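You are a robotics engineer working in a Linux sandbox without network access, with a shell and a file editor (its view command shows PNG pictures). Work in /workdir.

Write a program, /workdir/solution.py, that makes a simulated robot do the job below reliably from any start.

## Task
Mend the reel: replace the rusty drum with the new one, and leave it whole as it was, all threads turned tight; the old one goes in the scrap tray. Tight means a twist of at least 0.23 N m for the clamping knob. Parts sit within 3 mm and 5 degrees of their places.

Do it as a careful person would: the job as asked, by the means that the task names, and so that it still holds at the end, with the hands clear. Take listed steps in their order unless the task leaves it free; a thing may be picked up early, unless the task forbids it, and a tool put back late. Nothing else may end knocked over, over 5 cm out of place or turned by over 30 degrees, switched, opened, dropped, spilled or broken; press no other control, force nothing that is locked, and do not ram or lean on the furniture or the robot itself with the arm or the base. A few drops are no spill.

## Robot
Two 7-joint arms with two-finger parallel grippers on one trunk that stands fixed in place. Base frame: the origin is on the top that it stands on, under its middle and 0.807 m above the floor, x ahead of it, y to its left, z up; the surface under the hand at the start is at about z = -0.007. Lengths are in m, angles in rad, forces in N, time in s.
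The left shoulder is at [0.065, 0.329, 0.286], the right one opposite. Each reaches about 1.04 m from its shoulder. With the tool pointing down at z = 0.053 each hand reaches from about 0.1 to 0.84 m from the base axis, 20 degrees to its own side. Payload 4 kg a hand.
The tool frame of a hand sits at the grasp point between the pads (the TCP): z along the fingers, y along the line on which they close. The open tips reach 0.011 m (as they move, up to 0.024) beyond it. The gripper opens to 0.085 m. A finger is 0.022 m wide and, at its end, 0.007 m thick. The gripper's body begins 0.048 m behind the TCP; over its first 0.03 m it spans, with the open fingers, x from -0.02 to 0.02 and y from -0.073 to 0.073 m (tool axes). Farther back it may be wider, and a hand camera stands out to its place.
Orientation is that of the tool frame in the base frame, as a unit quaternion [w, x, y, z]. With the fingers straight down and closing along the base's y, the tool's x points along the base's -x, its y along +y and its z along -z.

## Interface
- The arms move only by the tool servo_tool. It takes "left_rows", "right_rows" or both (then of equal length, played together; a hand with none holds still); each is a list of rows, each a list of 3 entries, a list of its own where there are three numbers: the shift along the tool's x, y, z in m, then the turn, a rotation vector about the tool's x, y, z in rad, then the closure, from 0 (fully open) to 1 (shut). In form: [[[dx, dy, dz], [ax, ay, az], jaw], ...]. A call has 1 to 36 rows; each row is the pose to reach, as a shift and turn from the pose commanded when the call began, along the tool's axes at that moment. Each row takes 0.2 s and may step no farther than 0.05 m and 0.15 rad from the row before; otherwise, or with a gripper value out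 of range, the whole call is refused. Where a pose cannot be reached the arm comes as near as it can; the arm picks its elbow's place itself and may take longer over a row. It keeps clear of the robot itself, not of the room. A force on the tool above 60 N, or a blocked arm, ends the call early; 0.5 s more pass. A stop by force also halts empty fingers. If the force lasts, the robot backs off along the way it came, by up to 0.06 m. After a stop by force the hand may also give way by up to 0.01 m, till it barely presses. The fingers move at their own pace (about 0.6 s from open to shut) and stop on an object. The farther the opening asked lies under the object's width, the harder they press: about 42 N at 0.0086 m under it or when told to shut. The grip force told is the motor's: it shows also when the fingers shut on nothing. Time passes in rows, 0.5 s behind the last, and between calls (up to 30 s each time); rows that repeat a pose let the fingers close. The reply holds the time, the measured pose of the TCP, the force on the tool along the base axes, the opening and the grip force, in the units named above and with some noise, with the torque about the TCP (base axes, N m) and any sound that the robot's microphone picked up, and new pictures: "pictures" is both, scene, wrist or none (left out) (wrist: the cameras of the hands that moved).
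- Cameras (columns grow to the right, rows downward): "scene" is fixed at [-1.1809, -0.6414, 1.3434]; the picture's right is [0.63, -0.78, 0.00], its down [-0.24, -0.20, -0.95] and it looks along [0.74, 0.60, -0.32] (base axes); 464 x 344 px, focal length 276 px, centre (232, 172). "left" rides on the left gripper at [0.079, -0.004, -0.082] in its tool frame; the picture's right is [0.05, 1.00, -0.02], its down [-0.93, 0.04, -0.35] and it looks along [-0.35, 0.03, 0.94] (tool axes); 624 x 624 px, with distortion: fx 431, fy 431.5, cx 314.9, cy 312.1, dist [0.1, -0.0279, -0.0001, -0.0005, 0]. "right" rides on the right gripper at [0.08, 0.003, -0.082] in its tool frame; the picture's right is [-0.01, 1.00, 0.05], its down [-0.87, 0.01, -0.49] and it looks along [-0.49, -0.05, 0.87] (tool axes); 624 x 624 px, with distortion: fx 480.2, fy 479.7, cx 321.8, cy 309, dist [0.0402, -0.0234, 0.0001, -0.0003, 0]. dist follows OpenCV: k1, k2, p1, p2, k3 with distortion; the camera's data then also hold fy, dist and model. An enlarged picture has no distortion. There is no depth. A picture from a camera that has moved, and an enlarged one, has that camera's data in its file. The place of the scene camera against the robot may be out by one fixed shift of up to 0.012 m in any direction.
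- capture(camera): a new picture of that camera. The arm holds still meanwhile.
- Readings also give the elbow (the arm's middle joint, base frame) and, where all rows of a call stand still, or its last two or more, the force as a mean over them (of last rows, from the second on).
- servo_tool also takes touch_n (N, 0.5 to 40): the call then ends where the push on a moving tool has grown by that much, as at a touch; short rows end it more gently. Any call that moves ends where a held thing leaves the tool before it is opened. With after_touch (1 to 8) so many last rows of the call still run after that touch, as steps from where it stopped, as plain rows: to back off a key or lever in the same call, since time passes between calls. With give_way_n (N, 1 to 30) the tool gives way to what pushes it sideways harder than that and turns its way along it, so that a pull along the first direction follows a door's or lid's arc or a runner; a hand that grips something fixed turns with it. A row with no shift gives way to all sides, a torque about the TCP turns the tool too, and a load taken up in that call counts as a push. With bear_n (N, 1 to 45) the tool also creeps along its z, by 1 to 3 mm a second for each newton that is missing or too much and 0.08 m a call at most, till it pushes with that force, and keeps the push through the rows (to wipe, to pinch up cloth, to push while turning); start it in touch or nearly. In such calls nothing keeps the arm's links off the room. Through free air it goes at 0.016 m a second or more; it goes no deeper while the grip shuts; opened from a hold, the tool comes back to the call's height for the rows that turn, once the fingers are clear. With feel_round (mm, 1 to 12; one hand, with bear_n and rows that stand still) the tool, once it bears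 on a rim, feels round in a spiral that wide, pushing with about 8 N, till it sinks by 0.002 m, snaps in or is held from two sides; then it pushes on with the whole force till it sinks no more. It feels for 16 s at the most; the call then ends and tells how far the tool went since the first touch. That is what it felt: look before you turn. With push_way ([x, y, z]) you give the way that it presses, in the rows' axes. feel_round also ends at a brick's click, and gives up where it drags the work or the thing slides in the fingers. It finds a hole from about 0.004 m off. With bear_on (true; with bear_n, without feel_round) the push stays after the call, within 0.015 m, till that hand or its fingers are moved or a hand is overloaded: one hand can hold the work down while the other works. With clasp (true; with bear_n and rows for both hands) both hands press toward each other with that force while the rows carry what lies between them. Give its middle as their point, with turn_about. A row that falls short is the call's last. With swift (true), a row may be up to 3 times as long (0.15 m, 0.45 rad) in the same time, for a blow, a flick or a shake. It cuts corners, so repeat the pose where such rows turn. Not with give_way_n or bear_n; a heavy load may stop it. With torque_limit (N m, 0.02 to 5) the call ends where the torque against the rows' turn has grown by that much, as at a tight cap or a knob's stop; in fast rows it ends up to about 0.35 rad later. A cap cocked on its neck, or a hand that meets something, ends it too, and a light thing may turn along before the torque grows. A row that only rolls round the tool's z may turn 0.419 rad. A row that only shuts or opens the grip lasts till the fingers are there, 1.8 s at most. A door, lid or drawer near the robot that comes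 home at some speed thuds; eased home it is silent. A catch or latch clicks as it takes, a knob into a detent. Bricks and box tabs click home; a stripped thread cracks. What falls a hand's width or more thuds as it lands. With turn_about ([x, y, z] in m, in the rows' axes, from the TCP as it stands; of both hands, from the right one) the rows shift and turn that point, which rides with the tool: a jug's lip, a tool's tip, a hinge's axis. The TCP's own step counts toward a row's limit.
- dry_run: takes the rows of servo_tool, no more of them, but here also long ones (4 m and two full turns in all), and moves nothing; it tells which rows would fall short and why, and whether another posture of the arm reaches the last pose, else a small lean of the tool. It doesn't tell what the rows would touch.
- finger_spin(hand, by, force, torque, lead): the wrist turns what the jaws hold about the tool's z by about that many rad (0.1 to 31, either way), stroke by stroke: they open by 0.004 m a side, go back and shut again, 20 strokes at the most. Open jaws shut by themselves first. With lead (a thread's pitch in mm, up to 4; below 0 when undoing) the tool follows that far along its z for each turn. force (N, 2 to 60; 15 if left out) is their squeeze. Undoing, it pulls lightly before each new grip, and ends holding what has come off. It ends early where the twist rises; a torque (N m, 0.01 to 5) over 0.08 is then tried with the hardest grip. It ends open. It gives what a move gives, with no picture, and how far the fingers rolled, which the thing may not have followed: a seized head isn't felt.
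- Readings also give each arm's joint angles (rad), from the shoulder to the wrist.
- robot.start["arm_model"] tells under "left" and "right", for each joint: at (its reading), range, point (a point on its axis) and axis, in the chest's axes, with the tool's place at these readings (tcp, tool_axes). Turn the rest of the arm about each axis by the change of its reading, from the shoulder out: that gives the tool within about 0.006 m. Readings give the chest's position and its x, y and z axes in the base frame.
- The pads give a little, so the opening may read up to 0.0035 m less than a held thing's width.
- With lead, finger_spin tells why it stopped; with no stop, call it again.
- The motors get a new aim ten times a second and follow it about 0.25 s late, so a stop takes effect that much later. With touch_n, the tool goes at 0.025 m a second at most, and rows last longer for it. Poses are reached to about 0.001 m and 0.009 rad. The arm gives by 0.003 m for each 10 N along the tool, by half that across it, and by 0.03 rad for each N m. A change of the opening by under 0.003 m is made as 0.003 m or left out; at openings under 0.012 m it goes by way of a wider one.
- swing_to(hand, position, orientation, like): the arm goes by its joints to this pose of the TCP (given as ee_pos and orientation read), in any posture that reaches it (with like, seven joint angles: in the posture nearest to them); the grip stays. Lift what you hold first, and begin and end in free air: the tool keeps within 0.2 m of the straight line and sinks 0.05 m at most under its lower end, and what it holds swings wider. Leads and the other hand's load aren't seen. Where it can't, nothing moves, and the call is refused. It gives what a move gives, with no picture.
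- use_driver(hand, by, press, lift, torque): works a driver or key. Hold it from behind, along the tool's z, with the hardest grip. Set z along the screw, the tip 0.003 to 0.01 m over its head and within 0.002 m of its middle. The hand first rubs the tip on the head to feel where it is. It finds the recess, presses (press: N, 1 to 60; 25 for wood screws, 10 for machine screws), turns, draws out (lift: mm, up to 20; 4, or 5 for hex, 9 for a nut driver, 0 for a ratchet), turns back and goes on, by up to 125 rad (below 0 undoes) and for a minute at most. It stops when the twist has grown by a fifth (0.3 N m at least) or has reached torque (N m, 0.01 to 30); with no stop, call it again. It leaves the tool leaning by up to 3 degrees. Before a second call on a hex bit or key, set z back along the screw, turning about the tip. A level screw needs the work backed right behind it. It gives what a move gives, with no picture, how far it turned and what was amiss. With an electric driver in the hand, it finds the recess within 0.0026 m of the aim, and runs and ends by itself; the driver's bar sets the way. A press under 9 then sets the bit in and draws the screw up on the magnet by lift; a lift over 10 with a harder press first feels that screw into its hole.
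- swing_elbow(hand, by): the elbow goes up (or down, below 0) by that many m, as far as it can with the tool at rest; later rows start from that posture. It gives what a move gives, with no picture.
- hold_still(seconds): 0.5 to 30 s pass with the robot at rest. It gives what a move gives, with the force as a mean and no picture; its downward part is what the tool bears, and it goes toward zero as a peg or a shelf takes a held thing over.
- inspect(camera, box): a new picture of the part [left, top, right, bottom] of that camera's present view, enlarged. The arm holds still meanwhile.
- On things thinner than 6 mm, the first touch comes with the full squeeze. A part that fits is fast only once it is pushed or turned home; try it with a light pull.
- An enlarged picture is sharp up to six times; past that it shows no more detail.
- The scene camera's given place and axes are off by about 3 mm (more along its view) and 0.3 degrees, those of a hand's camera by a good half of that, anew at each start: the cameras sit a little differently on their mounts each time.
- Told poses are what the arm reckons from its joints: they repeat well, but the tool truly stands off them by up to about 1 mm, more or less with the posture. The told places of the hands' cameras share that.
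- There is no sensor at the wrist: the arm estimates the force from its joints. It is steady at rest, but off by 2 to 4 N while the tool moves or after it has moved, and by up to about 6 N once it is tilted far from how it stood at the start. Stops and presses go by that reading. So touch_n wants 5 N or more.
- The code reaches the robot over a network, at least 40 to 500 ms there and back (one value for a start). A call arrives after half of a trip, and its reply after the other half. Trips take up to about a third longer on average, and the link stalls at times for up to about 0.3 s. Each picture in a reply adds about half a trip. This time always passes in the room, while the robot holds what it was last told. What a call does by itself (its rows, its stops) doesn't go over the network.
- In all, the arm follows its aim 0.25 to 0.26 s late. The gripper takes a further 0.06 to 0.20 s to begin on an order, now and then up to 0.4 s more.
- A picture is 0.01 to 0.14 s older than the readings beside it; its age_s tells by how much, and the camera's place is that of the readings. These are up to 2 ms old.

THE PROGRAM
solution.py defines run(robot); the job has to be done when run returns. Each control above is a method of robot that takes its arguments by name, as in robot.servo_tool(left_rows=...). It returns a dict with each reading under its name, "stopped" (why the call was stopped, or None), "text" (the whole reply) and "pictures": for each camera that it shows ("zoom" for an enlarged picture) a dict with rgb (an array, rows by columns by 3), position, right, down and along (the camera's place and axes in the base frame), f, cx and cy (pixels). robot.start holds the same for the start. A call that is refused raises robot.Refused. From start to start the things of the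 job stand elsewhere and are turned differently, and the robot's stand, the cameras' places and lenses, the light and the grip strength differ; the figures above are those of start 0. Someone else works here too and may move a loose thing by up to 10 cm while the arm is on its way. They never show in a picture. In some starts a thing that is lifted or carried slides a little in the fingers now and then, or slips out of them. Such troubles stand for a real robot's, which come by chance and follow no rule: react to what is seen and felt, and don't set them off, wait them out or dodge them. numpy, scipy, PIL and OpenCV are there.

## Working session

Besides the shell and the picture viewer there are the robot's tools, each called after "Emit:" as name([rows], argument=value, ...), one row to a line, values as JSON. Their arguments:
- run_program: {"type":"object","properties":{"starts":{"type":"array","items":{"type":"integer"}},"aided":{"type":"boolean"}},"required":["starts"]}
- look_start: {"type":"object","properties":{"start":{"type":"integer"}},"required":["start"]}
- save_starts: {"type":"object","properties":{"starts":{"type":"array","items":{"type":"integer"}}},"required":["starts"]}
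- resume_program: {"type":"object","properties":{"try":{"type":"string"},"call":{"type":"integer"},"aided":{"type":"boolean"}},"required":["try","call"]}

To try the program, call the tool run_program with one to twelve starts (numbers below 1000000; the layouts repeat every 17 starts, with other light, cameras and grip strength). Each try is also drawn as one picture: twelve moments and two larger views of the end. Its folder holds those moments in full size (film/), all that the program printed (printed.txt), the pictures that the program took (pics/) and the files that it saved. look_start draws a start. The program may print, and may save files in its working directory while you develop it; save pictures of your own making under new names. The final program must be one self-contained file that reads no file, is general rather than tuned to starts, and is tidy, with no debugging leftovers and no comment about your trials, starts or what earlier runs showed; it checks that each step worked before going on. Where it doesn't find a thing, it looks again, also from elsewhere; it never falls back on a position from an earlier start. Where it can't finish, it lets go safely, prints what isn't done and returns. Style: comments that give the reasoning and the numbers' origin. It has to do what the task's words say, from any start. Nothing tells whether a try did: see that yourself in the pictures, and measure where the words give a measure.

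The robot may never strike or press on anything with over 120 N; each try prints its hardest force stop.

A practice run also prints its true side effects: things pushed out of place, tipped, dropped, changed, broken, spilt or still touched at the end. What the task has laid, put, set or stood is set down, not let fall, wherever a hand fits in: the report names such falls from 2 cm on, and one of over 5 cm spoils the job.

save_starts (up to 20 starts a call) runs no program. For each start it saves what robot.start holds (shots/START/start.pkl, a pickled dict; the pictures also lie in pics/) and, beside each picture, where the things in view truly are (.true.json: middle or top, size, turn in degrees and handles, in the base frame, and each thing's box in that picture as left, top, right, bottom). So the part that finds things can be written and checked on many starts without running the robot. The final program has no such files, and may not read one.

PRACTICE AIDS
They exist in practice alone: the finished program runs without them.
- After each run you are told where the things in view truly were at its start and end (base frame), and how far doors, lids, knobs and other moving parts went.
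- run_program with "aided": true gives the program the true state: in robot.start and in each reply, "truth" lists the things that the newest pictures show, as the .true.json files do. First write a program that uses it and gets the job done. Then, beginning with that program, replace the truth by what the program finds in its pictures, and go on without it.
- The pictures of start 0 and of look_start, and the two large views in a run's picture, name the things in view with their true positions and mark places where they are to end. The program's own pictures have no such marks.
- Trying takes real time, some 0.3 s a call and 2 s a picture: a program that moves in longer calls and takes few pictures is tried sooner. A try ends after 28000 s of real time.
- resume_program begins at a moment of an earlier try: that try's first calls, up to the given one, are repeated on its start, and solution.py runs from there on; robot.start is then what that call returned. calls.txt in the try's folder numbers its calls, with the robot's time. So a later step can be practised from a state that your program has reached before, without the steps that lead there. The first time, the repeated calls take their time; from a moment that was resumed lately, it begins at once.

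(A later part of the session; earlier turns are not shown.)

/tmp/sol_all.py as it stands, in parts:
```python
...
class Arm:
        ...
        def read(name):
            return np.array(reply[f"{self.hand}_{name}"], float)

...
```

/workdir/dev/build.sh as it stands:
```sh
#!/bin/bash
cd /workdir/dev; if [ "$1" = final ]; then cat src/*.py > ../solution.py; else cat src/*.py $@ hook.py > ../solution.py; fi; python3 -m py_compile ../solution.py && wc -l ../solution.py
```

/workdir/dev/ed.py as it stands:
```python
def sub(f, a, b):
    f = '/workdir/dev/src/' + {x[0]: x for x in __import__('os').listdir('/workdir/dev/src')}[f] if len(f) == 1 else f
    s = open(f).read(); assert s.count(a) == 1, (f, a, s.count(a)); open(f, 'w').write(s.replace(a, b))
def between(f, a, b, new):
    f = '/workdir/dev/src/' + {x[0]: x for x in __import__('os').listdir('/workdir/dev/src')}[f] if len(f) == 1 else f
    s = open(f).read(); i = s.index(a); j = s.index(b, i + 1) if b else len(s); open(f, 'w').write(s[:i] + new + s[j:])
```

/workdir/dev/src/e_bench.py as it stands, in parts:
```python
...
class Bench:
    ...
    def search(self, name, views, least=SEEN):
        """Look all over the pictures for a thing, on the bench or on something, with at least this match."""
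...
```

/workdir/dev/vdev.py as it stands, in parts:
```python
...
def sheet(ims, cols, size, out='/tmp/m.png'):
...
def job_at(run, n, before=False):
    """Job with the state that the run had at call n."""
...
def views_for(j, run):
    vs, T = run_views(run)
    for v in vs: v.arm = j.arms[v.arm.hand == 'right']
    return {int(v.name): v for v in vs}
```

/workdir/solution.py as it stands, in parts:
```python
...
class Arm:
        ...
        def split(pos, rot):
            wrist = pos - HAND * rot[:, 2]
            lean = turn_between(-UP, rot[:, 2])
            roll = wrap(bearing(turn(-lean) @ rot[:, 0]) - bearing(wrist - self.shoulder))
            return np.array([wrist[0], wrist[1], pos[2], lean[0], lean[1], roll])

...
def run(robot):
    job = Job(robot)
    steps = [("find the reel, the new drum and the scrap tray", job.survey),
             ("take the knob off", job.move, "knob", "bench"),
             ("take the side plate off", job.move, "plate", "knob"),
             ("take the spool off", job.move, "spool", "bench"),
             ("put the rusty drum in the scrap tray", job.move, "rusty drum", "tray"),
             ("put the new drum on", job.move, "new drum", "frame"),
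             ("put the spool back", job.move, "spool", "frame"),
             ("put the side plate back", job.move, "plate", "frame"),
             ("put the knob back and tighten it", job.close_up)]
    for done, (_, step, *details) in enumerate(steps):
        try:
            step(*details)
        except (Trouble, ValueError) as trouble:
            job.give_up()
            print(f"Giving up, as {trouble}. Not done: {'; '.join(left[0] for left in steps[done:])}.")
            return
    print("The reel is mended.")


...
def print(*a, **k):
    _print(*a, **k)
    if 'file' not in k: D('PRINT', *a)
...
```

Emit:
run_program(starts=[129,133,134,135,122,126,128,130,131,124])

```text
start 129: the program ran to its end; ended at 975 s after 420 calls; force stops 0; side effects: none; picture: runs/042_start129/film.png
truly, at the start (base frame, m): reel frame middle [0.308, 0.295, 0.027], turned -118.0 degrees; new drum middle [0.345, 0.146, 0.007], turned 0.0 degrees; strap spool middle [0.308, 0.295, 0.028], turned -118.0 degrees; side plate middle [0.308, 0.295, 0.046], turned -118.0 degrees; clamping knob middle [0.308, 0.295, 0.058], turned 68.0 degrees; reel scrap top [0.182, 0.502, -0.005], turned -63.0 degrees; reel leaflet middle [0.545, 0.29, 0.258], turned -85.0 degrees; reel parts board middle [0.302, 0.033, 0.0], turned -89.0 degrees; postage label printer print button middle [0.562, -0.098, 0.087], slid to -0.0 (shut 0.0, open 0.002); leaflet riser middle [0.526, 0.288, 0.058], turned -85.0 degrees; label roll lid middle [0.638, -0.062, 0.091], turned to -0.0 degrees (shut 0.0, open 100.0); postage label printer middle [0.591, -0.067, 0.038], turned -84.0 degrees; scrap tray middle [0.182, 0.502, 0.005], turned -63.0 degrees; postage label printer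 plug middle [0.752, -0.131, 0.16], turned -84.0 degrees; sticky tape middle [-0.019, 0.425, 0.0], turned -94.0 degrees; postage label printer cord middle [0.728, -0.121, 0.041]
truly, at the end (base frame, m): reel frame middle [0.305, 0.293, 0.027], turned -116.0 degrees; strap spool middle [0.305, 0.294, 0.028], turned -119.0 degrees; side plate middle [0.306, 0.293, 0.046], turned -116.0 degrees; clamping knob middle [0.305, 0.293, 0.057], turned -91.0 degrees; small blue t-shirt middle [0.103, -0.519, 0.025], its own corners (two of the hem, then the upper outer ends) [[0.024, -0.535, -0.008], [0.094, -0.516, -0.008], [0.161, -0.611, -0.008], [0.041, -0.449, -0.008]], the middle of its top edge [0.192, -0.534, -0.001], 19% lying open; calculator plus key middle [0.258, -0.562, 0.005], slid to -0.0 (shut 0.0, open 0.002); scrap tray middle [0.182, 0.503, 0.005], turned -63.0 degrees; calculator equals key middle [0.253, -0.533, 0.005], slid to -0.0 (shut 0.0, open 0.002); calculator zero key middle [0.248, -0.503, 0.005], slid to -0.0 (shut 0.0, open 0.002); calculator minus key middle [0.287, -0.557, 0.008], slid to -0.0 (shut 0.0, open 0.002); calculator three key middle [0.281, -0.528, 0.008], slid to -0.0 (shut 0.0, open 0.002); calculator clear key middle [0.243, -0.474, 0.005], slid to -0.0 (shut 0.0, open 0.002); calculator two key middle [0.276, -0.498, 0.008], slid to -0.0 (shut 0.0, open 0.002); calculator times key middle [0.315, -0.553, 0.011], slid to -0.0 (shut 0.0, open 0.002); calculator six key middle [0.31, -0.523, 0.011], slid to -0.0 (shut 0.0, open 0.002); calculator one key middle [0.271, -0.469, 0.008], slid to -0.0 (shut 0.0, open 0.002)
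truly, parts that move: postage label printer print button slides from 0 (shut) to 2 (open) mm: -0 at the start, -0 to -0 on the way, -0 at the end; label roll lid turns from 0 (shut) to 100 (open) degrees: -0 at the start, -0 to -0 on the way, -0 at the end; punch lever turns from 0 (shut) to 60 (open) degrees: -0 at the start, -0 to -0 on the way, -0 at the end; punch waste drawer slides from 0 (shut) to 112 (open) mm: 0 at the start, 0 to 0 on the way, 0 at the end; calculator zero key slides from 0 (shut) to 2 (open) mm: -0 at the start, -0 to -0 on the way, -0 at the end; calculator three key slides from 0 (shut) to 2 (open) mm: -0 at the start, -0 to -0 on the way, -0 at the end; calculator clear key slides from 0 (shut) to 2 (open) mm: -0 at the start, -0 to -0 on the way, -0 at the end; calculator two key slides from 0 (shut) to 2 (open) mm: -0 at the start, -0 to -0 on the way, -0 at the end
The reel is mended.
calls 420 pictures 52

start 133: the program ran to its end; ended at 955 s after 408 calls; force stops 0; side effects: none; picture: runs/042_start133/film.png
truly, at the start (base frame, m): reel frame middle [0.23, 0.354, 0.027], turned -80.0 degrees; new drum middle [0.197, 0.049, 0.007], turned 107.0 degrees; strap spool middle [0.23, 0.354, 0.027], turned -80.0 degrees; side plate middle [0.23, 0.354, 0.046], turned -80.0 degrees; reel scrap top [0.285, 0.554, -0.005], turned -104.0 degrees; punch lever middle [0.617, 0.697, 0.269], turned to -0.0 degrees (shut 0.0, open 60.0); postage label printer print button middle [0.529, -0.133, 0.085], slid to -0.0 (shut 0.0, open 0.002); reel leaflet middle [0.607, 0.253, 0.259], turned -90.0 degrees; label roll lid middle [0.606, -0.108, 0.088], turned to -0.0 degrees (shut 0.0, open 100.0); reel parts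 board middle [0.23, 0.031, 0.0], turned -58.0 degrees; postage label printer middle [0.56, -0.107, 0.037], turned -92.0 degrees; scrap tray middle [0.285, 0.554, 0.005], turned -104.0 degrees; leaflet riser middle [0.588, 0.253, 0.058], turned -90.0 degrees; postage label printer plug middle [0.712, -0.192, 0.16], turned -92.0 degrees; punch waste drawer middle [0.524, 0.7, 0.003], slid to 0.0 (shut 0.0, open 0.116); heavy hole punch middle [0.56, 0.699, 0.041], turned -92.0 degrees
truly, at the end (base frame, m): reel frame middle [0.233, 0.355, 0.027], turned -80.0 degrees; strap spool middle [0.233, 0.355, 0.027], turned -85.0 degrees; side plate middle [0.233, 0.356, 0.046], turned -80.0 degrees; clamping knob middle [0.233, 0.355, 0.056], turned 109.0 degrees; calculator minus key middle [0.194, -0.553, 0.008], slid to -0.0 (shut 0.0, open 0.002); calculator times key middle [0.223, -0.552, 0.011], slid to -0.0 (shut 0.0, open 0.002); calculator plus key middle [0.165, -0.554, 0.005], slid to -0.0 (shut 0.0, open 0.002); calculator three key middle [0.193, -0.523, 0.008], slid to -0.0 (shut 0.0, open 0.002); calculator six key middle [0.222, -0.522, 0.011], slid to -0.0 (shut 0.0, open 0.002); calculator equals key middle [0.164, -0.524, 0.005], slid to -0.0 (shut 0.0, open 0.002); calculator divide key middle [0.252, -0.551, 0.014], slid to -0.0 (shut 0.0, open 0.002); calculator nine key middle [0.251, -0.521, 0.014], slid to -0.0 (shut 0.0, open 0.002); calculator two key middle [0.192, -0.493, 0.008], slid to -0.0 (shut 0.0, open 0.002); calculator five key middle [0.221, -0.492, 0.011], slid to -0.0 (shut 0.0, open 0.002); calculator zero key middle [0.163, -0.495, 0.005], slid to -0.0 (shut 0.0, open 0.002); calculator eight key middle [0.25, -0.491, 0.014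], slid to -0.0 (shut 0.0, open 0.002)
truly, parts that move: punch lever turns from 0 (shut) to 60 (open) degrees: -0 at the start, -0 to -0 on the way, -0 at the end; postage label printer print button slides from 0 (shut) to 2 (open) mm: -0 at the start, -0 to -0 on the way, -0 at the end; label roll lid turns from 0 (shut) to 100 (open) degrees: -0 at the start, -0 to -0 on the way, -0 at the end; punch waste drawer slides from 0 (shut) to 116 (open) mm: 0 at the start, 0 to 0 on the way, 0 at the end; postal scale tare button slides from 0 (shut) to 2 (open) mm: -0 at the start, -0 to -0 on the way, -0 at the end; calculator eight key slides from 0 (shut) to 2 (open) mm: -0 at the start, -0 to -0 on the way, -0 at the end; calculator nine key slides from 0 (shut) to 2 (open) mm: -0 at the start, -0 to -0 on the way, -0 at the end; calculator divide key slides from 0 (shut) to 2 (open) mm: -0 at the start, -0 to -0 on the way, -0 at the end
The reel is mended.
calls 408 pictures 52

start 134: the program ran to its end; ended at 981 s after 393 calls; force stops 0; side effects: none; picture: runs/042_start134/film.png
truly, at the start (base frame, m): reel frame middle [0.201, -0.038, 0.03], turned -82.0 degrees; new drum middle [0.316, -0.27, 0.01], turned -141.0 degrees; strap spool middle [0.201, -0.038, 0.031], turned -82.0 degrees; side plate middle [0.201, -0.038, 0.05], turned -82.0 degrees; clamping knob middle [0.201, -0.038, 0.062], turned -55.0 degrees; reel scrap top [0.22, 0.179, -0.002], turned -119.0 degrees; punch lever middle [0.538, 0.364, 0.27], turned to -0.0 degrees (shut 0.0, open 60.0); punch pins middle [0.548, 0.365, 0.067], slid to -0.0 (shut 0.0, open 0.015); reel leaflet middle [0.565, -0.078, 0.261], turned -85.0 degrees; heavy hole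 punch middle [0.481, 0.362, 0.044], turned -87.0 degrees; reel parts board middle [0.294, -0.295, 0.003], turned -87.0 degrees; leaflet riser middle [0.547, -0.08, 0.061], turned -85.0 degrees; punch waste drawer middle [0.446, 0.36, 0.006], slid to 0.0 (shut 0.0, open 0.115); alkaline battery middle [0.067, -0.225, 0.0], turned -28.0 degrees; label roll lid middle [0.59, -0.439, 0.092], turned to -0.0 degrees (shut 0.0, open 100.0); postage label printer middle [0.544, -0.441, 0.04], turned -87.0 degrees
truly, at the end (base frame, m): reel frame middle [0.201, -0.039, 0.03], turned -83.0 degrees; strap spool middle [0.2, -0.039, 0.031], turned -88.0 degrees; side plate middle [0.201, -0.039, 0.05], turned -83.0 degrees; clamping knob middle [0.201, -0.039, 0.06], turned 176.0 degrees; rusty drum middle [0.223, 0.178, 0.006], turned -75.0 degrees; reel scrap top [0.221, 0.179, -0.002], turned -119.0 degrees; receipt pad middle [0.205, -0.687, -0.004], turned -84.0 degrees; calculator four key middle [0.231, -0.822, 0.014], slid to -0.0 (shut 0.0, open 0.002); calculator one key middle [0.203, -0.825, 0.011], slid to -0.0 (shut 0.0, open 0.002); calculator seven key middle [0.26, -0.818, 0.017], slid to -0.0 (shut 0.0, open 0.002); calculator clear key middle [0.174, -0.828, 0.008], slid to -0.0 (shut 0.0, open 0.002); calculator five key middle [0.235, -0.852, 0.014], slid to -0.0 (shut 0.0, open 0.002); calculator two key middle [0.206, -0.855, 0.011], slid to -0.0 (shut 0.0, open 0.002); calculator eight key middle [0.264, -0.848, 0.017], slid to -0.0 (shut 0.0, open 0.002); calculator zero key middle [0.177, -0.858, 0.008], slid to -0.0 (shut 0.0, open 0.002); punch lever middle [0.538, 0.364, 0.27], turned to -0.0 degrees (shut 0.0, open 60.0)
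truly, parts that move: punch lever turns from 0 (shut) to 60 (open) degrees: -0 at the start, -0 to -0 on the way, -0 at the end; punch pins slides from 0 (shut) to 15 (open) mm: -0 at the start, -0 to -0 on the way, -0 at the end; punch waste drawer slides from 0 (shut) to 115 (open) mm: 0 at the start, 0 to 0 on the way, 0 at the end; label roll lid turns from 0 (shut) to 100 (open) degrees: -0 at the start, -0 to -0 on the way, -0 at the end; calculator clear key slides from 0 (shut) to 2 (open) mm: -0 at the start, -0 to -0 on the way, -0 at the end; calculator zero key slides from 0 (shut) to 2 (open) mm: -0 at the start, -0 to -0 on the way, -0 at the end; calculator equals key slides from 0 (shut) to 2 (open) mm: -0 at the start, -0 to -0 on the way, -0 at the end; postage label printer print button slides from 0 (shut) to 2 (open) mm: -0 at the start, -0 to -0 on the way, -0 at the end
The reel is mended.
calls 393 pictures 52

start 135: the program ran to its end; ended at 1056 s after 417 calls; force stops 0; side effects: none; picture: runs/042_start135/film.png
truly, at the start (base frame, m): reel frame middle [0.253, 0.221, 0.026], turned -92.0 degrees; new drum middle [0.315, 0.038, 0.008], turned 115.0 degrees; strap spool middle [0.253, 0.221, 0.027], turned -92.0 degrees; side plate middle [0.253, 0.221, 0.045], turned -92.0 degrees; punch lever middle [0.633, 0.639, 0.261], turned to -0.0 degrees (shut 0.0, open 60.0); reel leaflet middle [0.569, 0.171, 0.26], turned -96.0 degrees; leaflet riser middle [0.55, 0.173, 0.06], turned -96.0 degrees; punch pins middle [0.643, 0.639, 0.064], slid to -0.0 (shut 0.0, open 0.014); reel parts board middle [0.299, -0.035, 0.001], turned -96.0 degrees; punch waste drawer middle [0.544, 0.645, 0.004], slid to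 0.0 (shut 0.0, open 0.112); heavy hole punch middle [0.578, 0.643, 0.041], turned -94.0 degrees; postage label printer print button middle [0.52, -0.188, 0.088], slid to -0.0 (shut 0.0, open 0.002); label roll lid middle [0.6, -0.165, 0.092], turned to -0.0 degrees (shut 0.0, open 100.0); scrap tray middle [0.272, 0.441, 0.006], turned -97.0 degrees; postage label printer middle [0.553, -0.162, 0.04], turned -94.0 degrees
truly, at the end (base frame, m): reel frame middle [0.249, 0.22, 0.026], turned -93.0 degrees; strap spool middle [0.249, 0.22, 0.027], turned -86.0 degrees; side plate middle [0.25, 0.22, 0.045], turned -93.0 degrees; clamping knob middle [0.249, 0.22, 0.054], turned -173.0 degrees; calculator six key middle [0.202, -0.567, 0.013], slid to -0.0 (shut 0.0, open 0.002); calculator three key middle [0.173, -0.567, 0.01], slid to -0.0 (shut 0.0, open 0.002); calculator times key middle [0.202, -0.597, 0.013], slid to -0.0 (shut 0.0, open 0.002); calculator five key middle [0.202, -0.537, 0.013], slid to -0.0 (shut 0.0, open 0.002); calculator nine key middle [0.231, -0.567, 0.016], slid to -0.0 (shut 0.0, open 0.002); calculator minus key middle [0.173, -0.597, 0.01], slid to -0.0 (shut 0.0, open 0.002); calculator two key middle [0.173, -0.537, 0.01], slid to -0.0 (shut 0.0, open 0.002); calculator divide key middle [0.231, -0.597, 0.016], slid to -0.0 (shut 0.0, open 0.002); calculator eight key middle [0.231, -0.537, 0.016], slid to -0.0 (shut 0.0, open 0.002); calculator equals key middle [0.144, -0.567, 0.007], slid to -0.0 (shut 0.0, open 0.002); calculator plus key middle [0.144, -0.597, 0.007], slid to -0.0 (shut 0.0, open 0.002); calculator zero key middle [0.144, -0.537, 0.007], slid to -0.0 (shut 0.0, open 0.002)
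truly, parts that move: punch lever turns from 0 (shut) to 60 (open) degrees: -0 at the start, -0 to -0 on the way, -0 at the end; punch pins slides from 0 (shut) to 14 (open) mm: -0 at the start, -0 to -0 on the way, -0 at the end; punch waste drawer slides from 0 (shut) to 112 (open) mm: 0 at the start, 0 to 0 on the way, 0 at the end; postage label printer print button slides from 0 (shut) to 2 (open) mm: -0 at the start, -0 to -0 on the way, -0 at the end; label roll lid turns from 0 (shut) to 100 (open) degrees: -0 at the start, -0 to -0 on the way, -0 at the end; top left bench drawer slides from 0 (shut) to 450 (open) mm: 0 at the start, 0 to 0 on the way, 0 at the end; postal scale tare button slides from 0 (shut) to 2 (open) mm: -0 at the start, -0 to -0 on the way, -0 at the end; calculator eight key slides from 0 (shut) to 2 (open) mm: -0 at the start, -0 to -0 on the way, -0 at the end
The reel is mended.
calls 417 pictures 52

start 122: the program ran to its end; ended at 1069 s after 435 calls; force stops 0; side effects: none; picture: runs/042_start122/film.png
truly, at the start (base frame, m): reel frame middle [0.393, 0.246, 0.03], turned -98.0 degrees; new drum middle [0.245, -0.011, 0.011], turned 14.0 degrees; strap spool middle [0.393, 0.246, 0.031], turned -98.0 degrees; side plate middle [0.393, 0.246, 0.049], turned -98.0 degrees; clamping knob middle [0.393, 0.246, 0.059], turned -98.0 degrees; reel scrap top [0.326, 0.498, 0.0], turned -97.0 degrees; scrap tray middle [0.326, 0.498, 0.01], turned -97.0 degrees; reel leaflet middle [0.602, 0.219, 0.263], turned -93.0 degrees; punch lever middle [0.67, 0.654, 0.275], turned to -0.0 degrees (shut 0.0, open 60.0); leaflet riser middle [0.583, 0.221, 0.063], turned -93.0 degrees; punch waste drawer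 middle [0.577, 0.661, 0.007], slid to 0.0 (shut 0.0, open 0.117); reel parts board middle [0.261, -0.043, 0.004], turned -94.0 degrees; postage label printer print button middle [0.542, -0.17, 0.088], slid to -0.0 (shut 0.0, open 0.002); punch pins middle [0.68, 0.653, 0.07], slid to -0.0 (shut 0.0, open 0.015); heavy hole punch middle [0.613, 0.658, 0.046], turned -95.0 degrees; label roll lid middle [0.62, -0.15, 0.092], turned to -0.0 degrees (shut 0.0, open 100.0)
truly, at the end (base frame, m): reel frame middle [0.396, 0.244, 0.03], turned -98.0 degrees; strap spool middle [0.396, 0.243, 0.031], turned -98.0 degrees; side plate middle [0.396, 0.243, 0.049], turned -98.0 degrees; clamping knob middle [0.396, 0.244, 0.059], turned -73.0 degrees; calculator minus key middle [0.187, -0.575, 0.013], slid to -0.0 (shut 0.0, open 0.002); calculator times key middle [0.216, -0.575, 0.015], slid to -0.0 (shut 0.0, open 0.002); calculator three key middle [0.188, -0.545, 0.013], slid to -0.0 (shut 0.0, open 0.002); calculator six key middle [0.217, -0.545, 0.015], slid to -0.0 (shut 0.0, open 0.002); calculator plus key middle [0.158, -0.574, 0.01], slid to -0.0 (shut 0.0, open 0.002); calculator equals key middle [0.159, -0.544, 0.01], slid to -0.0 (shut 0.0, open 0.002); calculator divide key middle [0.245, -0.575, 0.018], slid to -0.0 (shut 0.0, open 0.002); calculator nine key middle [0.246, -0.545, 0.018], slid to -0.0 (shut 0.0, open 0.002); calculator two key middle [0.188, -0.515, 0.013], slid to -0.0 (shut 0.0, open 0.002); calculator five key middle [0.217, -0.515, 0.015], slid to -0.0 (shut 0.0, open 0.002); calculator zero key middle [0.159, -0.514, 0.01], slid to -0.0 (shut 0.0, open 0.002); calculator eight key middle [0.246, -0.515, 0.018], slid to -0.0 (shut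 0.0, open 0.002)
truly, parts that move: punch lever turns from 0 (shut) to 60 (open) degrees: -0 at the start, -0 to -0 on the way, -0 at the end; punch waste drawer slides from 0 (shut) to 117 (open) mm: 0 at the start, 0 to 0 on the way, 0 at the end; postage label printer print button slides from 0 (shut) to 2 (open) mm: -0 at the start, -0 to -0 on the way, -0 at the end; punch pins slides from 0 (shut) to 15 (open) mm: -0 at the start, -0 to -0 on the way, -0 at the end; label roll lid turns from 0 (shut) to 100 (open) degrees: -0 at the start, -0 to -0 on the way, -0 at the end; top left bench drawer slides from 0 (shut) to 450 (open) mm: 0 at the start, 0 to 0 on the way, 0 at the end; postal scale tare button slides from 0 (shut) to 2 (open) mm: -0 at the start, -0 to -0 on the way, -0 at the end; calculator eight key slides from 0 (shut) to 2 (open) mm: -0 at the start, -0 to -0 on the way, -0 at the end
The reel is mended.
calls 435 pictures 52

start 126: the program ran to its end; ended at 1045 s after 427 calls; force stops 0; side effects: none; picture: runs/042_start126/film.png
truly, at the start (base frame, m): reel frame middle [0.272, 0.27, 0.029], turned -95.0 degrees; strap spool middle [0.272, 0.27, 0.03], turned -95.0 degrees; side plate middle [0.272, 0.27, 0.049], turned -95.0 degrees; reel scrap top [0.325, 0.513, -0.002], turned -90.0 degrees; punch lever middle [0.696, 0.639, 0.267], turned to -0.0 degrees (shut 0.0, open 60.0); reel leaflet middle [0.598, 0.175, 0.261], turned -98.0 degrees; scrap tray middle [0.325, 0.513, 0.008], turned -90.0 degrees; punch waste drawer middle [0.606, 0.648, 0.005], slid to 0.0 (shut 0.0, open 0.114); leaflet riser middle [0.58, 0.177, 0.061], turned -98.0 degrees; punch pins middle [0.707, 0.638, 0.067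], slid to -0.0 (shut 0.0, open 0.015); heavy hole punch middle [0.641, 0.644, 0.043], turned -95.0 degrees; reel parts board middle [0.293, -0.09, 0.003], turned -96.0 degrees; postage label printer print button middle [0.56, -0.183, 0.084], slid to -0.0 (shut 0.0, open 0.002); label roll lid middle [0.636, -0.164, 0.087], turned to -0.0 degrees (shut 0.0, open 100.0); postage label printer middle [0.592, -0.16, 0.038], turned -95.0 degrees
truly, at the end (base frame, m): reel frame middle [0.267, 0.267, 0.029], turned -96.0 degrees; strap spool middle [0.266, 0.267, 0.03], turned -93.0 degrees; side plate middle [0.266, 0.267, 0.049], turned -96.0 degrees; clamping knob middle [0.267, 0.267, 0.059], turned -113.0 degrees; rusty drum middle [0.324, 0.52, 0.006], turned -106.0 degrees; reel scrap top [0.325, 0.513, -0.002], turned -90.0 degrees; calculator minus key middle [0.2, -0.583, 0.011], slid to -0.0 (shut 0.0, open 0.002); calculator three key middle [0.2, -0.553, 0.011], slid to -0.0 (shut 0.0, open 0.002); calculator plus key middle [0.171, -0.582, 0.008], slid to -0.0 (shut 0.0, open 0.002); calculator equals key middle [0.171, -0.552, 0.008], slid to -0.0 (shut 0.0, open 0.002); calculator times key middle [0.229, -0.584, 0.014], slid to -0.0 (shut 0.0, open 0.002); calculator six key middle [0.229, -0.554, 0.014], slid to -0.0 (shut 0.0, open 0.002); calculator two key middle [0.201, -0.523, 0.011], slid to -0.0 (shut 0.0, open 0.002); calculator zero key middle [0.172, -0.522, 0.008], slid to -0.0 (shut 0.0, open 0.002); calculator five key middle [0.23, -0.524, 0.014], slid to -0.0 (shut 0.0, open 0.002); calculator divide key middle [0.258, -0.584, 0.017], slid to -0.0 (shut 0.0, open 0.002)
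truly, parts that move: punch lever turns from 0 (shut) to 60 (open) degrees: -0 at the start, -0 to -0 on the way, -0 at the end; punch waste drawer slides from 0 (shut) to 114 (open) mm: 0 at the start, 0 to 0 on the way, 0 at the end; punch pins slides from 0 (shut) to 15 (open) mm: -0 at the start, -0 to -0 on the way, -0 at the end; postage label printer print button slides from 0 (shut) to 2 (open) mm: -0 at the start, -0 to -0 on the way, -0 at the end; label roll lid turns from 0 (shut) to 100 (open) degrees: -0 at the start, -0 to -0 on the way, -0 at the end; top left bench drawer slides from 0 (shut) to 450 (open) mm: 0 at the start, 0 to 0 on the way, 0 at the end; postal scale tare button slides from 0 (shut) to 2 (open) mm: -0 at the start, -0 to -0 on the way, -0 at the end; calculator seven key slides from 0 (shut) to 2 (open) mm: -0 at the start, -0 to -0 on the way, -0 at the end
The reel is mended.
calls 427 pictures 52

start 128: the program ran to its end; ended at 953 s after 409 calls; force stops 0; side effects: none; picture: runs/042_start128/film.png
truly, at the start (base frame, m): reel frame middle [0.248, -0.044, 0.033], turned -67.0 degrees; new drum middle [0.217, -0.324, 0.014], turned -32.0 degrees; strap spool middle [0.248, -0.044, 0.034], turned -67.0 degrees; side plate middle [0.248, -0.044, 0.052], turned -67.0 degrees; clamping knob middle [0.248, -0.044, 0.063], turned -17.0 degrees; reel scrap top [0.167, 0.159, 0.003], turned -87.0 degrees; reel leaflet middle [0.551, -0.106, 0.267], turned -96.0 degrees; leaflet riser middle [0.533, -0.104, 0.067], turned -96.0 degrees; reel parts board middle [0.259, -0.335, 0.008], turned -86.0 degrees; punch lever middle [0.554, 0.362, 0.281], turned to -0.0 degrees (shut 0.0, open 60.0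); scrap tray middle [0.167, 0.159, 0.013], turned -87.0 degrees; label roll lid middle [0.575, -0.443, 0.097], turned to -0.0 degrees (shut 0.0, open 100.0); postage label printer middle [0.529, -0.443, 0.045], turned -89.0 degrees; punch waste drawer middle [0.46, 0.361, 0.011], slid to 0.0 (shut 0.0, open 0.117); heavy hole punch middle [0.496, 0.361, 0.05], turned -89.0 degrees
truly, at the end (base frame, m): reel frame middle [0.25, -0.047, 0.033], turned -71.0 degrees; strap spool middle [0.25, -0.047, 0.034], turned -63.0 degrees; side plate middle [0.25, -0.046, 0.052], turned -71.0 degrees; clamping knob middle [0.25, -0.047, 0.062], turned 98.0 degrees; rusty drum middle [0.166, 0.156, 0.011], turned -90.0 degrees; reel scrap top [0.167, 0.159, 0.003], turned -87.0 degrees; receipt pad middle [0.182, -0.677, 0.002], turned -86.0 degrees; calculator four key middle [0.204, -0.812, 0.019], slid to -0.0 (shut 0.0, open 0.002); calculator seven key middle [0.232, -0.81, 0.022], slid to -0.0 (shut 0.0, open 0.002); calculator one key middle [0.175, -0.815, 0.016], slid to -0.0 (shut 0.0, open 0.002); calculator clear key middle [0.146, -0.817, 0.013], slid to -0.0 (shut 0.0, open 0.002); reel parts board middle [0.259, -0.335, 0.008], turned -86.0 degrees; calculator five key middle [0.206, -0.842, 0.019], slid to -0.0 (shut 0.0, open 0.002); calculator two key middle [0.177, -0.845, 0.016], slid to -0.0 (shut 0.0, open 0.002); calculator zero key middle [0.148, -0.847, 0.013], slid to -0.0 (shut 0.0, open 0.002); postal scale tare button middle [0.406, -0.74, 0.027], slid to -0.0 (shut 0.0, open 0.002)
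truly, parts that move: punch lever turns from 0 (shut) to 60 (open) degrees: -0 at the start, -0 to -0 on the way, -0 at the end; label roll lid turns from 0 (shut) to 100 (open) degrees: -0 at the start, -0 to -0 on the way, -0 at the end; punch waste drawer slides from 0 (shut) to 117 (open) mm: 0 at the start, 0 to 0 on the way, 0 at the end; punch pins slides from 0 (shut) to 15 (open) mm: -0 at the start, -0 to -0 on the way, -0 at the end; postage label printer print button slides from 0 (shut) to 2 (open) mm: -0 at the start, -0 to -0 on the way, -0 at the end; postal scale tare button slides from 0 (shut) to 2 (open) mm: -0 at the start, -0 to -0 on the way, -0 at the end; calculator four key slides from 0 (shut) to 2 (open) mm: -0 at the start, -0 to -0 on the way, -0 at the end; calculator seven key slides from 0 (shut) to 2 (open) mm: -0 at the start, -0 to -0 on the way, -0 at the end
The reel is mended.
calls 409 pictures 52

start 130: the program ran to its end; ended at 1004 s after 406 calls; force stops 0; side effects: none; picture: runs/042_start130/film.png
truly, at the start (base frame, m): reel frame middle [0.225, -0.021, 0.025], turned -86.0 degrees; new drum middle [0.206, -0.38, 0.006], turned -45.0 degrees; strap spool middle [0.225, -0.021, 0.026], turned -86.0 degrees; side plate middle [0.225, -0.021, 0.044], turned -86.0 degrees; reel scrap top [0.248, 0.178, -0.005], turned -113.0 degrees; reel leaflet middle [0.594, -0.134, 0.259], turned -99.0 degrees; leaflet riser middle [0.576, -0.131, 0.059], turned -99.0 degrees; reel parts board middle [0.263, -0.375, 0.0], turned -83.0 degrees; postage label printer print button middle [0.539, -0.495, 0.082], slid to -0.0 (shut 0.0, open 0.002); punch lever middle [0.624, 0.334, 0.266], turned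 to -0.0 degrees (shut 0.0, open 60.0); label roll lid middle [0.614, -0.471, 0.085], turned to -0.0 degrees (shut 0.0, open 100.0); scrap tray middle [0.248, 0.178, 0.005], turned -113.0 degrees; postage label printer middle [0.57, -0.469, 0.035], turned -92.0 degrees
truly, at the end (base frame, m): reel frame middle [0.223, -0.023, 0.025], turned -88.0 degrees; strap spool middle [0.224, -0.023, 0.026], turned -89.0 degrees; side plate middle [0.223, -0.023, 0.044], turned -88.0 degrees; clamping knob middle [0.223, -0.023, 0.054], turned -152.0 degrees; reel scrap top [0.248, 0.178, -0.005], turned -113.0 degrees; receipt pad middle [0.213, -0.689, -0.006], turned -89.0 degrees; reel parts board middle [0.263, -0.375, 0.0], turned -83.0 degrees; calculator one key middle [0.201, -0.827, 0.008], slid to -0.0 (shut 0.0, open 0.002); calculator four key middle [0.23, -0.825, 0.011], slid to -0.0 (shut 0.0, open 0.002); calculator clear key middle [0.172, -0.828, 0.005], slid to -0.0 (shut 0.0, open 0.002); calculator seven key middle [0.259, -0.824, 0.014], slid to -0.0 (shut 0.0, open 0.002); calculator two key middle [0.202, -0.857, 0.008], slid to -0.0 (shut 0.0, open 0.002); calculator five key middle [0.231, -0.855, 0.011], slid to -0.0 (shut 0.0, open 0.002); calculator zero key middle [0.173, -0.858, 0.005], slid to -0.0 (shut 0.0, open 0.002); small blue t-shirt middle [0.028, -0.855, 0.025], its own corners (two of the hem, then the upper outer ends) [[-0.052, -0.861, -0.007], [0.019, -0.851, -0.008], [0.073, -0.954, -0.008], [-0.025, -0.777, -0.008]], the middle of its top edge [0.114, -0.881, -0.001], 19% lying open; calculator three key middle [0.204, -0.887, 0.008], slid to -0.0 (shut 0.0, open 0.002)
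truly, parts that move: postage label printer print button slides from 0 (shut) to 2 (open) mm: -0 at the start, -0 to -0 on the way, -0 at the end; punch lever turns from 0 (shut) to 60 (open) degrees: -0 at the start, -0 to -0 on the way, -0 at the end; label roll lid turns from 0 (shut) to 100 (open) degrees: -0 at the start, -0 to -0 on the way, -0 at the end; punch waste drawer slides from 0 (shut) to 114 (open) mm: 0 at the start, 0 to 0 on the way, 0 at the end; punch pins slides from 0 (shut) to 15 (open) mm: -0 at the start, -0 to -0 on the way, -0 at the end; postal scale tare button slides from 0 (shut) to 2 (open) mm: -0 at the start, -0 to -0 on the way, -0 at the end; calculator one key slides from 0 (shut) to 2 (open) mm: -0 at the start, -0 to -0 on the way, -0 at the end; calculator clear key slides from 0 (shut) to 2 (open) mm: -0 at the start, -0 to -0 on the way, -0 at the end
The reel is mended.
calls 406 pictures 52

start 131: the program ran to its end; ended at 1046 s after 422 calls; force stops 0; side effects: none; picture: runs/042_start131/film.png
truly, at the start (base frame, m): reel frame middle [0.25, -0.054, 0.034], turned -55.0 degrees; new drum middle [0.25, -0.242, 0.015], turned -163.0 degrees; strap spool middle [0.25, -0.054, 0.035], turned -55.0 degrees; side plate middle [0.25, -0.054, 0.053], turned -55.0 degrees; clamping knob middle [0.25, -0.054, 0.064], turned -180.0 degrees; reel scrap top [0.239, 0.249, 0.004], turned -85.0 degrees; reel leaflet middle [0.552, -0.101, 0.267], turned -99.0 degrees; leaflet riser middle [0.534, -0.098, 0.067], turned -99.0 degrees; postage label printer print button middle [0.491, -0.492, 0.09], slid to -0.0 (shut 0.0, open 0.002); reel parts board middle [0.24, -0.32, 0.008], turned -105.0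 degrees; label roll lid middle [0.567, -0.475, 0.093], turned to -0.0 degrees (shut 0.0, open 100.0); punch lever middle [0.644, 0.327, 0.271], turned to -0.0 degrees (shut 0.0, open 60.0); postage label printer middle [0.523, -0.47, 0.044], turned -96.0 degrees; scrap tray middle [0.239, 0.249, 0.015], turned -85.0 degrees; postage label printer plug middle [0.667, -0.567, 0.169], turned -96.0 degrees
truly, at the end (base frame, m): reel frame middle [0.249, -0.054, 0.034], turned -55.0 degrees; strap spool middle [0.249, -0.054, 0.035], turned -62.0 degrees; side plate middle [0.249, -0.055, 0.053], turned -56.0 degrees; clamping knob middle [0.249, -0.054, 0.063], turned 52.0 degrees; rusty drum middle [0.238, 0.25, 0.012], turned -75.0 degrees; reel scrap top [0.239, 0.249, 0.004], turned -85.0 degrees; receipt pad middle [0.15, -0.659, 0.002], turned -93.0 degrees; calculator seven key middle [0.184, -0.797, 0.023], slid to -0.0 (shut 0.0, open 0.002); calculator four key middle [0.155, -0.796, 0.02], slid to -0.0 (shut 0.0, open 0.002); calculator one key middle [0.126, -0.795, 0.017], slid to -0.0 (shut 0.0, open 0.002); calculator clear key middle [0.097, -0.794, 0.014], slid to -0.0 (shut 0.0, open 0.002); calculator five key middle [0.153, -0.826, 0.02], slid to -0.0 (shut 0.0, open 0.002); postal scale tare button middle [0.365, -0.749, 0.027], slid to -0.0 (shut 0.0, open 0.002); calculator two key middle [0.125, -0.825, 0.017], slid to -0.0 (shut 0.0, open 0.002); calculator zero key middle [0.096, -0.824, 0.014], slid to -0.0 (shut 0.0, open 0.002); reel parts board middle [0.24, -0.32, 0.008], turned -105.0 degrees
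truly, parts that move: postage label printer print button slides from 0 (shut) to 2 (open) mm: -0 at the start, -0 to -0 on the way, -0 at the end; label roll lid turns from 0 (shut) to 100 (open) degrees: -0 at the start, -0 to -0 on the way, -0 at the end; punch lever turns from 0 (shut) to 60 (open) degrees: -0 at the start, -0 to -0 on the way, -0 at the end; calculator seven key slides from 0 (shut) to 2 (open) mm: -0 at the start, -0 to -0 on the way, -0 at the end; calculator four key slides from 0 (shut) to 2 (open) mm: -0 at the start, -0 to -0 on the way, -0 at the end; calculator one key slides from 0 (shut) to 2 (open) mm: -0 at the start, -0 to -0 on the way, -0 at the end; calculator clear key slides from 0 (shut) to 2 (open) mm: -0 at the start, -0 to -0 on the way, -0 at the end; calculator eight key slides from 0 (shut) to 2 (open) mm: -0 at the start, -0 to -0 on the way, -0 at the end
The reel is mended.
calls 422 pictures 52

start 124: the program ran to its end; ended at 1141 s after 432 calls; force stops 0; side effects: none; picture: runs/042_start124/film.png
truly, at the start (base frame, m): reel frame middle [0.318, -0.041, 0.027], turned -52.0 degrees; new drum middle [0.316, -0.299, 0.008], turned 56.0 degrees; strap spool middle [0.318, -0.041, 0.028], turned -52.0 degrees; side plate middle [0.318, -0.041, 0.045], turned -52.0 degrees; clamping knob middle [0.318, -0.041, 0.055], turned -52.0 degrees; reel scrap top [0.232, 0.204, -0.003], turned -73.0 degrees; reel leaflet middle [0.578, -0.079, 0.261], turned -86.0 degrees; leaflet riser middle [0.559, -0.08, 0.06], turned -86.0 degrees; punch lever middle [0.626, 0.364, 0.269], turned to -0.0 degrees (shut 0.0, open 60.0); postage label printer print button middle [0.614, -0.47, 0.088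], slid to -0.0 (shut 0.0, open 0.002); label roll lid middle [0.689, -0.438, 0.091], turned to -0.0 degrees (shut 0.0, open 100.0); reel parts board middle [0.284, -0.335, 0.001], turned -85.0 degrees; postage label printer middle [0.643, -0.441, 0.039], turned -87.0 degrees; scrap tray middle [0.232, 0.204, 0.006], turned -73.0 degrees; punch waste drawer middle [0.534, 0.359, 0.005], slid to 0.0 (shut 0.0, open 0.115); punch pins middle [0.636, 0.365, 0.067], slid to -0.0 (shut 0.0, open 0.015)
truly, at the end (base frame, m): reel frame middle [0.313, -0.041, 0.027], turned -57.0 degrees; strap spool middle [0.313, -0.041, 0.028], turned -57.0 degrees; side plate middle [0.314, -0.042, 0.045], turned -57.0 degrees; clamping knob middle [0.313, -0.041, 0.055], turned -79.0 degrees; rusty drum middle [0.231, 0.204, 0.004], turned -75.0 degrees; reel scrap top [0.232, 0.204, -0.003], turned -73.0 degrees; receipt pad middle [0.308, -0.692, -0.005], turned -84.0 degrees; reel parts board middle [0.284, -0.335, 0.001], turned -85.0 degrees; small blue t-shirt middle [0.137, -0.873, 0.027], its own corners (two of the hem, then the upper outer ends) [[0.058, -0.886, -0.006], [0.129, -0.87, -0.006], [0.192, -0.968, -0.006], [0.078, -0.801, -0.006]], the middle of its top edge [0.226, -0.892, 0.001], 19% lying open; calculator clear key middle [0.279, -0.834, 0.007], slid to -0.0 (shut 0.0, open 0.002); calculator one key middle [0.308, -0.83, 0.01], slid to -0.0 (shut 0.0, open 0.002); calculator four key middle [0.336, -0.826, 0.013], slid to -0.0 (shut 0.0, open 0.002); calculator seven key middle [0.365, -0.822, 0.016], slid to -0.0 (shut 0.0, open 0.002); calculator zero key middle [0.283, -0.863, 0.007], slid to -0.0 (shut 0.0, open 0.002)
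truly, parts that move: punch lever turns from 0 (shut) to 60 (open) degrees: -0 at the start, -0 to -0 on the way, -0 at the end; postage label printer print button slides from 0 (shut) to 2 (open) mm: -0 at the start, -0 to -0 on the way, -0 at the end; label roll lid turns from 0 (shut) to 100 (open) degrees: -0 at the start, -0 to -0 on the way, -0 at the end; punch waste drawer slides from 0 (shut) to 115 (open) mm: 0 at the start, 0 to 0 on the way, 0 at the end; punch pins slides from 0 (shut) to 15 (open) mm: -0 at the start, -0 to -0 on the way, -0 at the end; top left bench drawer slides from 0 (shut) to 450 (open) mm: 0 at the start, 0 to 0 on the way, 0 at the end; calculator clear key slides from 0 (shut) to 2 (open) mm: -0 at the start, -0 to -0 on the way, -0 at the end; calculator one key slides from 0 (shut) to 2 (open) mm: -0 at the start, -0 to -0 on the way, -0 at the end
the fingers shut to 0.019 m, not on the knob; trying again
the knob was not where it had been; trying again
The reel is mended.
calls 432 pictures 54
```

```bash
cd /workdir/runs && grep -B5 -A9 "fingers shut to" 042_start124/dbg.txt | cut -c1-150; for r in 042_*; do echo $r $(grep stroke $r/dbg.txt | tail -2 | awk '{print $4,$5,$7,$11}') minfit $(grep " ok " $r/dbg.txt | sed 's/.*fit \(.*\) ok \([0-9.]*\).*/\2 \1/' | sort | head -2); done; cd ../dev; python3 - <<'E'
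exec(open('vdev.py').read())
import re
run = '042_start124'; t = open(f'/workdir/runs/{run}/dbg.txt').read(); n = int(re.search(r'\[(\d+) t=\d+\] PRINT the fingers', t)[1]); j = job_at(run, n); vs = views_for(j, run); k = sorted(vs); i = max(i for i, x in enumerate(k) if x < n)
sheet([vs[x].picture['rgb'][..., ::-1] for x in k[i:i + 2]], 2, 450)
E
```

```text
[304 t=772]   fit frame ok 0.80 d [0.5 0.5 0. ] dyaw -0.2 tilt 0.0 h 0.0 
[304 t=772]   fit plate ok 0.50 d [-0.3 -0.4  0.1] dyaw 0.3 tilt 0.0 h 51.6 
[304 t=772] put plate frame True [317. -42.  43.]
[304 t=772] PLAN knob frame 3.70 right 5.50 tilt 0 0s
[306 t=776]   fit knob ok 0.83 d [-2.4 -0.4  0. ] dyaw 0.5 tilt 0.3 h -0.4 
[309 t=784] PRINT the fingers shut to 0.019 m, not on the knob; trying again
[311 t=789] PLAN knob frame 3.70 right 5.50 tilt 0 0s
[313 t=791]   fit knob FAILED 0.83 d [0. 0. 0.] dyaw 0.0 tilt 0.3 h -0.4 
[313 t=791]   fit knob ok 0.86 d [-30.3 -40.8  -0.4] dyaw 87.0 tilt 0.8 h -0.8 
[313 t=791] PRINT the knob was not where it had been; trying again
[314 t=798] PLAN knob frame 3.53 right 3.93 tilt -0.2 0s
[316 t=801]   fit knob ok 0.83 d [-0.2 -0.2  0. ] dyaw -0.7 tilt 0.8 h -0.8 
[320 t=812] picked knob 0.0293
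[322 t=816]   fit knob ok 0.84 d [-0.4 -0.3  0. ] dyaw -1.6 tilt 0.4 h 101.4 
[322 t=816]   fit frame ok 0.72 d [-0.1 -0.2  0. ] dyaw 0.0 tilt 0.0 h 0.0 
042_start122 STOP -2.25 -0.23 0.0 STOP -0.09 -0.40 0.0 minfit 0.00 tray 0.62 frame
042_start124 STOP -1.43 -0.32 0.0 STOP -0.25 -0.10 0.0 minfit 0.00 tray 0.49 plate
042_start126 STOP -1.85 -0.08 0.0 STOP -0.45 -0.86 0.0 minfit 0.00 tray 0.62 spool
042_start128 STOP -0.42 0.02 0.1 STOP -0.26 -0.05 0.1 minfit 0.00 tray 0.67 frame
042_start129 STOP -1.31 -0.02 0.2 STOP -0.22 -0.19 0.2 minfit 0.00 tray 0.53 frame
042_start130 STOP -0.63 -0.18 0.0 STOP -0.14 -0.20 0.0 minfit 0.00 tray 0.52 plate
042_start131 STOP -0.69 -0.29 0.0 STOP -0.20 -0.17 0.0 minfit 0.00 tray 0.59 plate
042_start133 STOP -1.84 -0.58 0.0 STOP -0.01 -0.10 0.0 minfit 0.00 tray 0.43 plate
042_start134 STOP -1.34 -0.59 0.1 STOP -0.05 -0.57 0.1 minfit 0.00 tray 0.68 frame
042_start135 STOP -1.69 0.20 0.0 STOP -0.11 -0.27 0.0 minfit 0.00 tray 0.57 frame
```

View /tmp/m.png

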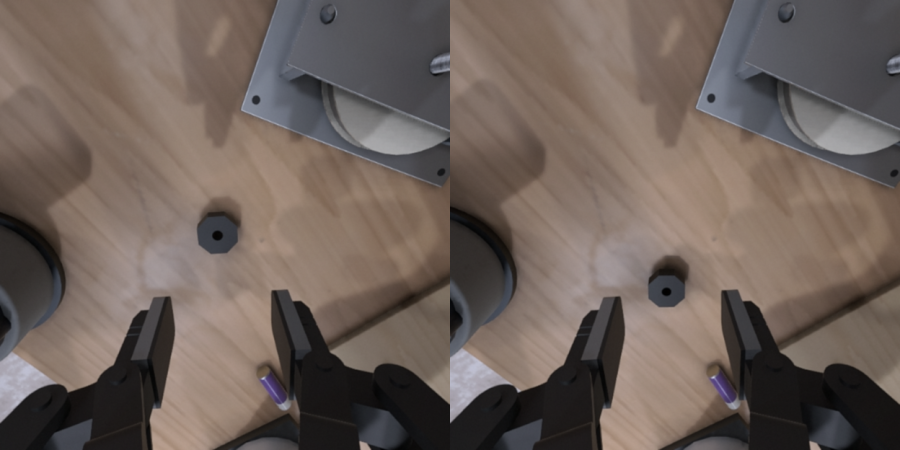

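```bash
cd /workdir/dev && python3 - <<'E'
from ed import *
sub('g', '''            step(*details)
        except (Trouble, ValueError) as trouble:
''', '''            step(*details)
        # A ValueError comes from a search that has nothing at all to choose from.
        except (Trouble, ValueError) as trouble:
''')
E
./build.sh final && python3 - <<'E'
import ast, re, collections
s = open('/workdir/solution.py').read(); t = ast.parse(s)
loads = collections.Counter(n.id for n in ast.walk(t) if isinstance(n, ast.Name) and isinstance(n.ctx, ast.Load)) + collections.Counter(n.attr for n in ast.walk(t) if isinstance(n, ast.Attribute) and isinstance(n.ctx, ast.Load))
defs = [n.name for n in ast.walk(t) if isinstance(n, (ast.FunctionDef, ast.ClassDef))] + [n.id for n in ast.walk(t) if isinstance(n, ast.Name) and isinstance(n.ctx, ast.Store)] + [n.attr for n in ast.walk(t) if isinstance(n, ast.Attribute) and isinstance(n.ctx, ast.Store)] + [(a.asname or a.name) for n in ast.walk(t) if isinstance(n, (ast.Import, ast.ImportFrom)) for a in n.names]
print('unused', {d for d in defs if not loads[d]})
for f in ast.walk(t):
    if isinstance(f, ast.FunctionDef):
        l = {n.id for n in ast.walk(f) if isinstance(n, ast.Name) and isinstance(n.ctx, ast.Load)}
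        u = ({a.arg for a in f.args.args} | {n.id for n in ast.walk(f) if isinstance(n, ast.Name) and isinstance(n.ctx, ast.Store)}) - l - {'self', '_'}
        if u: print(f.name, u)
print([l for l in s.split('\n') if re.search(r'open\(|pickle|truth|trial|debug|\bstarts\b|\bruns?\b|sleep|print\(', l)])
E
awk 'length > 120' ../solution.py | wc -l; sed -n 146,204p src/d_view.py; rm -rf src_v42; cp -r src src_v42
```

```text
1707 ../solution.py
unused {'run', '_'}
['    """Points CELL apart at height 0, from the corner low to the corner high; x runs down the rows."""', '        """Bring a thing\'s place up to date. If it has gone, find it; the step then starts anew."""', '                print(f"{error}; trying again")', '                print(f"{trouble}; trying again")', 'def run(robot):', '            print(f"Giving up, as {trouble}. Not done: {\'; \'.join(left[0] for left in steps[done:])}.")', '    print("The reel is mended.")']
0
CELL = 0.002


def level_grid(low, high):
    """Points CELL apart at height 0, from the corner low to the corner high; x runs down the rows."""
    x, y = np.mgrid[low[0]:high[0]:CELL, low[1]:high[1]:CELL]
    return np.dstack([x, y, 0 * x])


def edge_field(views, grid, height, bodies=()):
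    """The edges on a level grid, as the mean over the views.

    A gradient squared as a complex number keeps the edge's direction but not which side is lighter.
    """
    total, count = 0, 0
    for view in views:
        tints, shown = view.from_above(grid, height, bodies)
        shown = cv2.erode(shown.astype(np.uint8), np.ones((5, 5)))
        gradient = cv2.Sobel(tints, -1, 0, 1, scale=0.125) + 1j * cv2.Sobel(tints, -1, 1, 0, scale=0.125)
        squared = (gradient ** 2).sum(2)
        total, count = total + shown * squared / (np.abs(squared) + 0.04 ** 2), count + shown
    return total / np.maximum(count, 1)


def tint_field(views, grid, height, test, bodies=()):
    """From 1 where all views see a tint that passes the test to -1 where none does; 0 if unseen."""
    total, count = 0, 0
    for view in views:
        tints, shown = view.from_above(grid, height, bodies)
        passed = test(cv2.blur(tints, (3, 3)) - view.arm.bench_tint)
        total, count = total + shown * np.where(passed, 1, -1), count + shown
    return total / np.maximum(count, 1)


def not_wood(tints):
    return np.hypot(tints[..., 1], tints[..., 2]) > 0.2


def red(tints):
    return tints[..., 1] > 0.45


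def dark(tints):
    return not_wood(tints) & (tints[..., 0] < -0.25)


def best_places(field, grid, points, weights, yaws, count=1):
    """Slide and turn weighted points over a field; gives (score, place, yaw) of the best fits."""
    half = int(np.linalg.norm(points, axis=1).max() / CELL) + 2
    planes = [cv2.GaussianBlur(part.astype(np.float32), (0, 0), 1) for part in (field.real, field.imag)]
    scores = []
    for yaw in yaws:
        cells = np.rint(points @ turn(yaw * UP).T / CELL).astype(int) + half
        stencil = np.zeros((2 * half + 1,) * 2, np.complex64)
        np.add.at(stencil, (cells[:, 0], cells[:, 1]), weights * np.exp(2j * yaw * np.iscomplexobj(field)))
        scores.append(sum(cv2.filter2D(plane, -1, part / len(points), borderType=cv2.BORDER_CONSTANT)
                          for plane, part in zip(planes, (stencil.real, stencil.imag))))
    best, best_yaw = np.max(scores, 0), np.argmax(scores, 0)
    places = []
```

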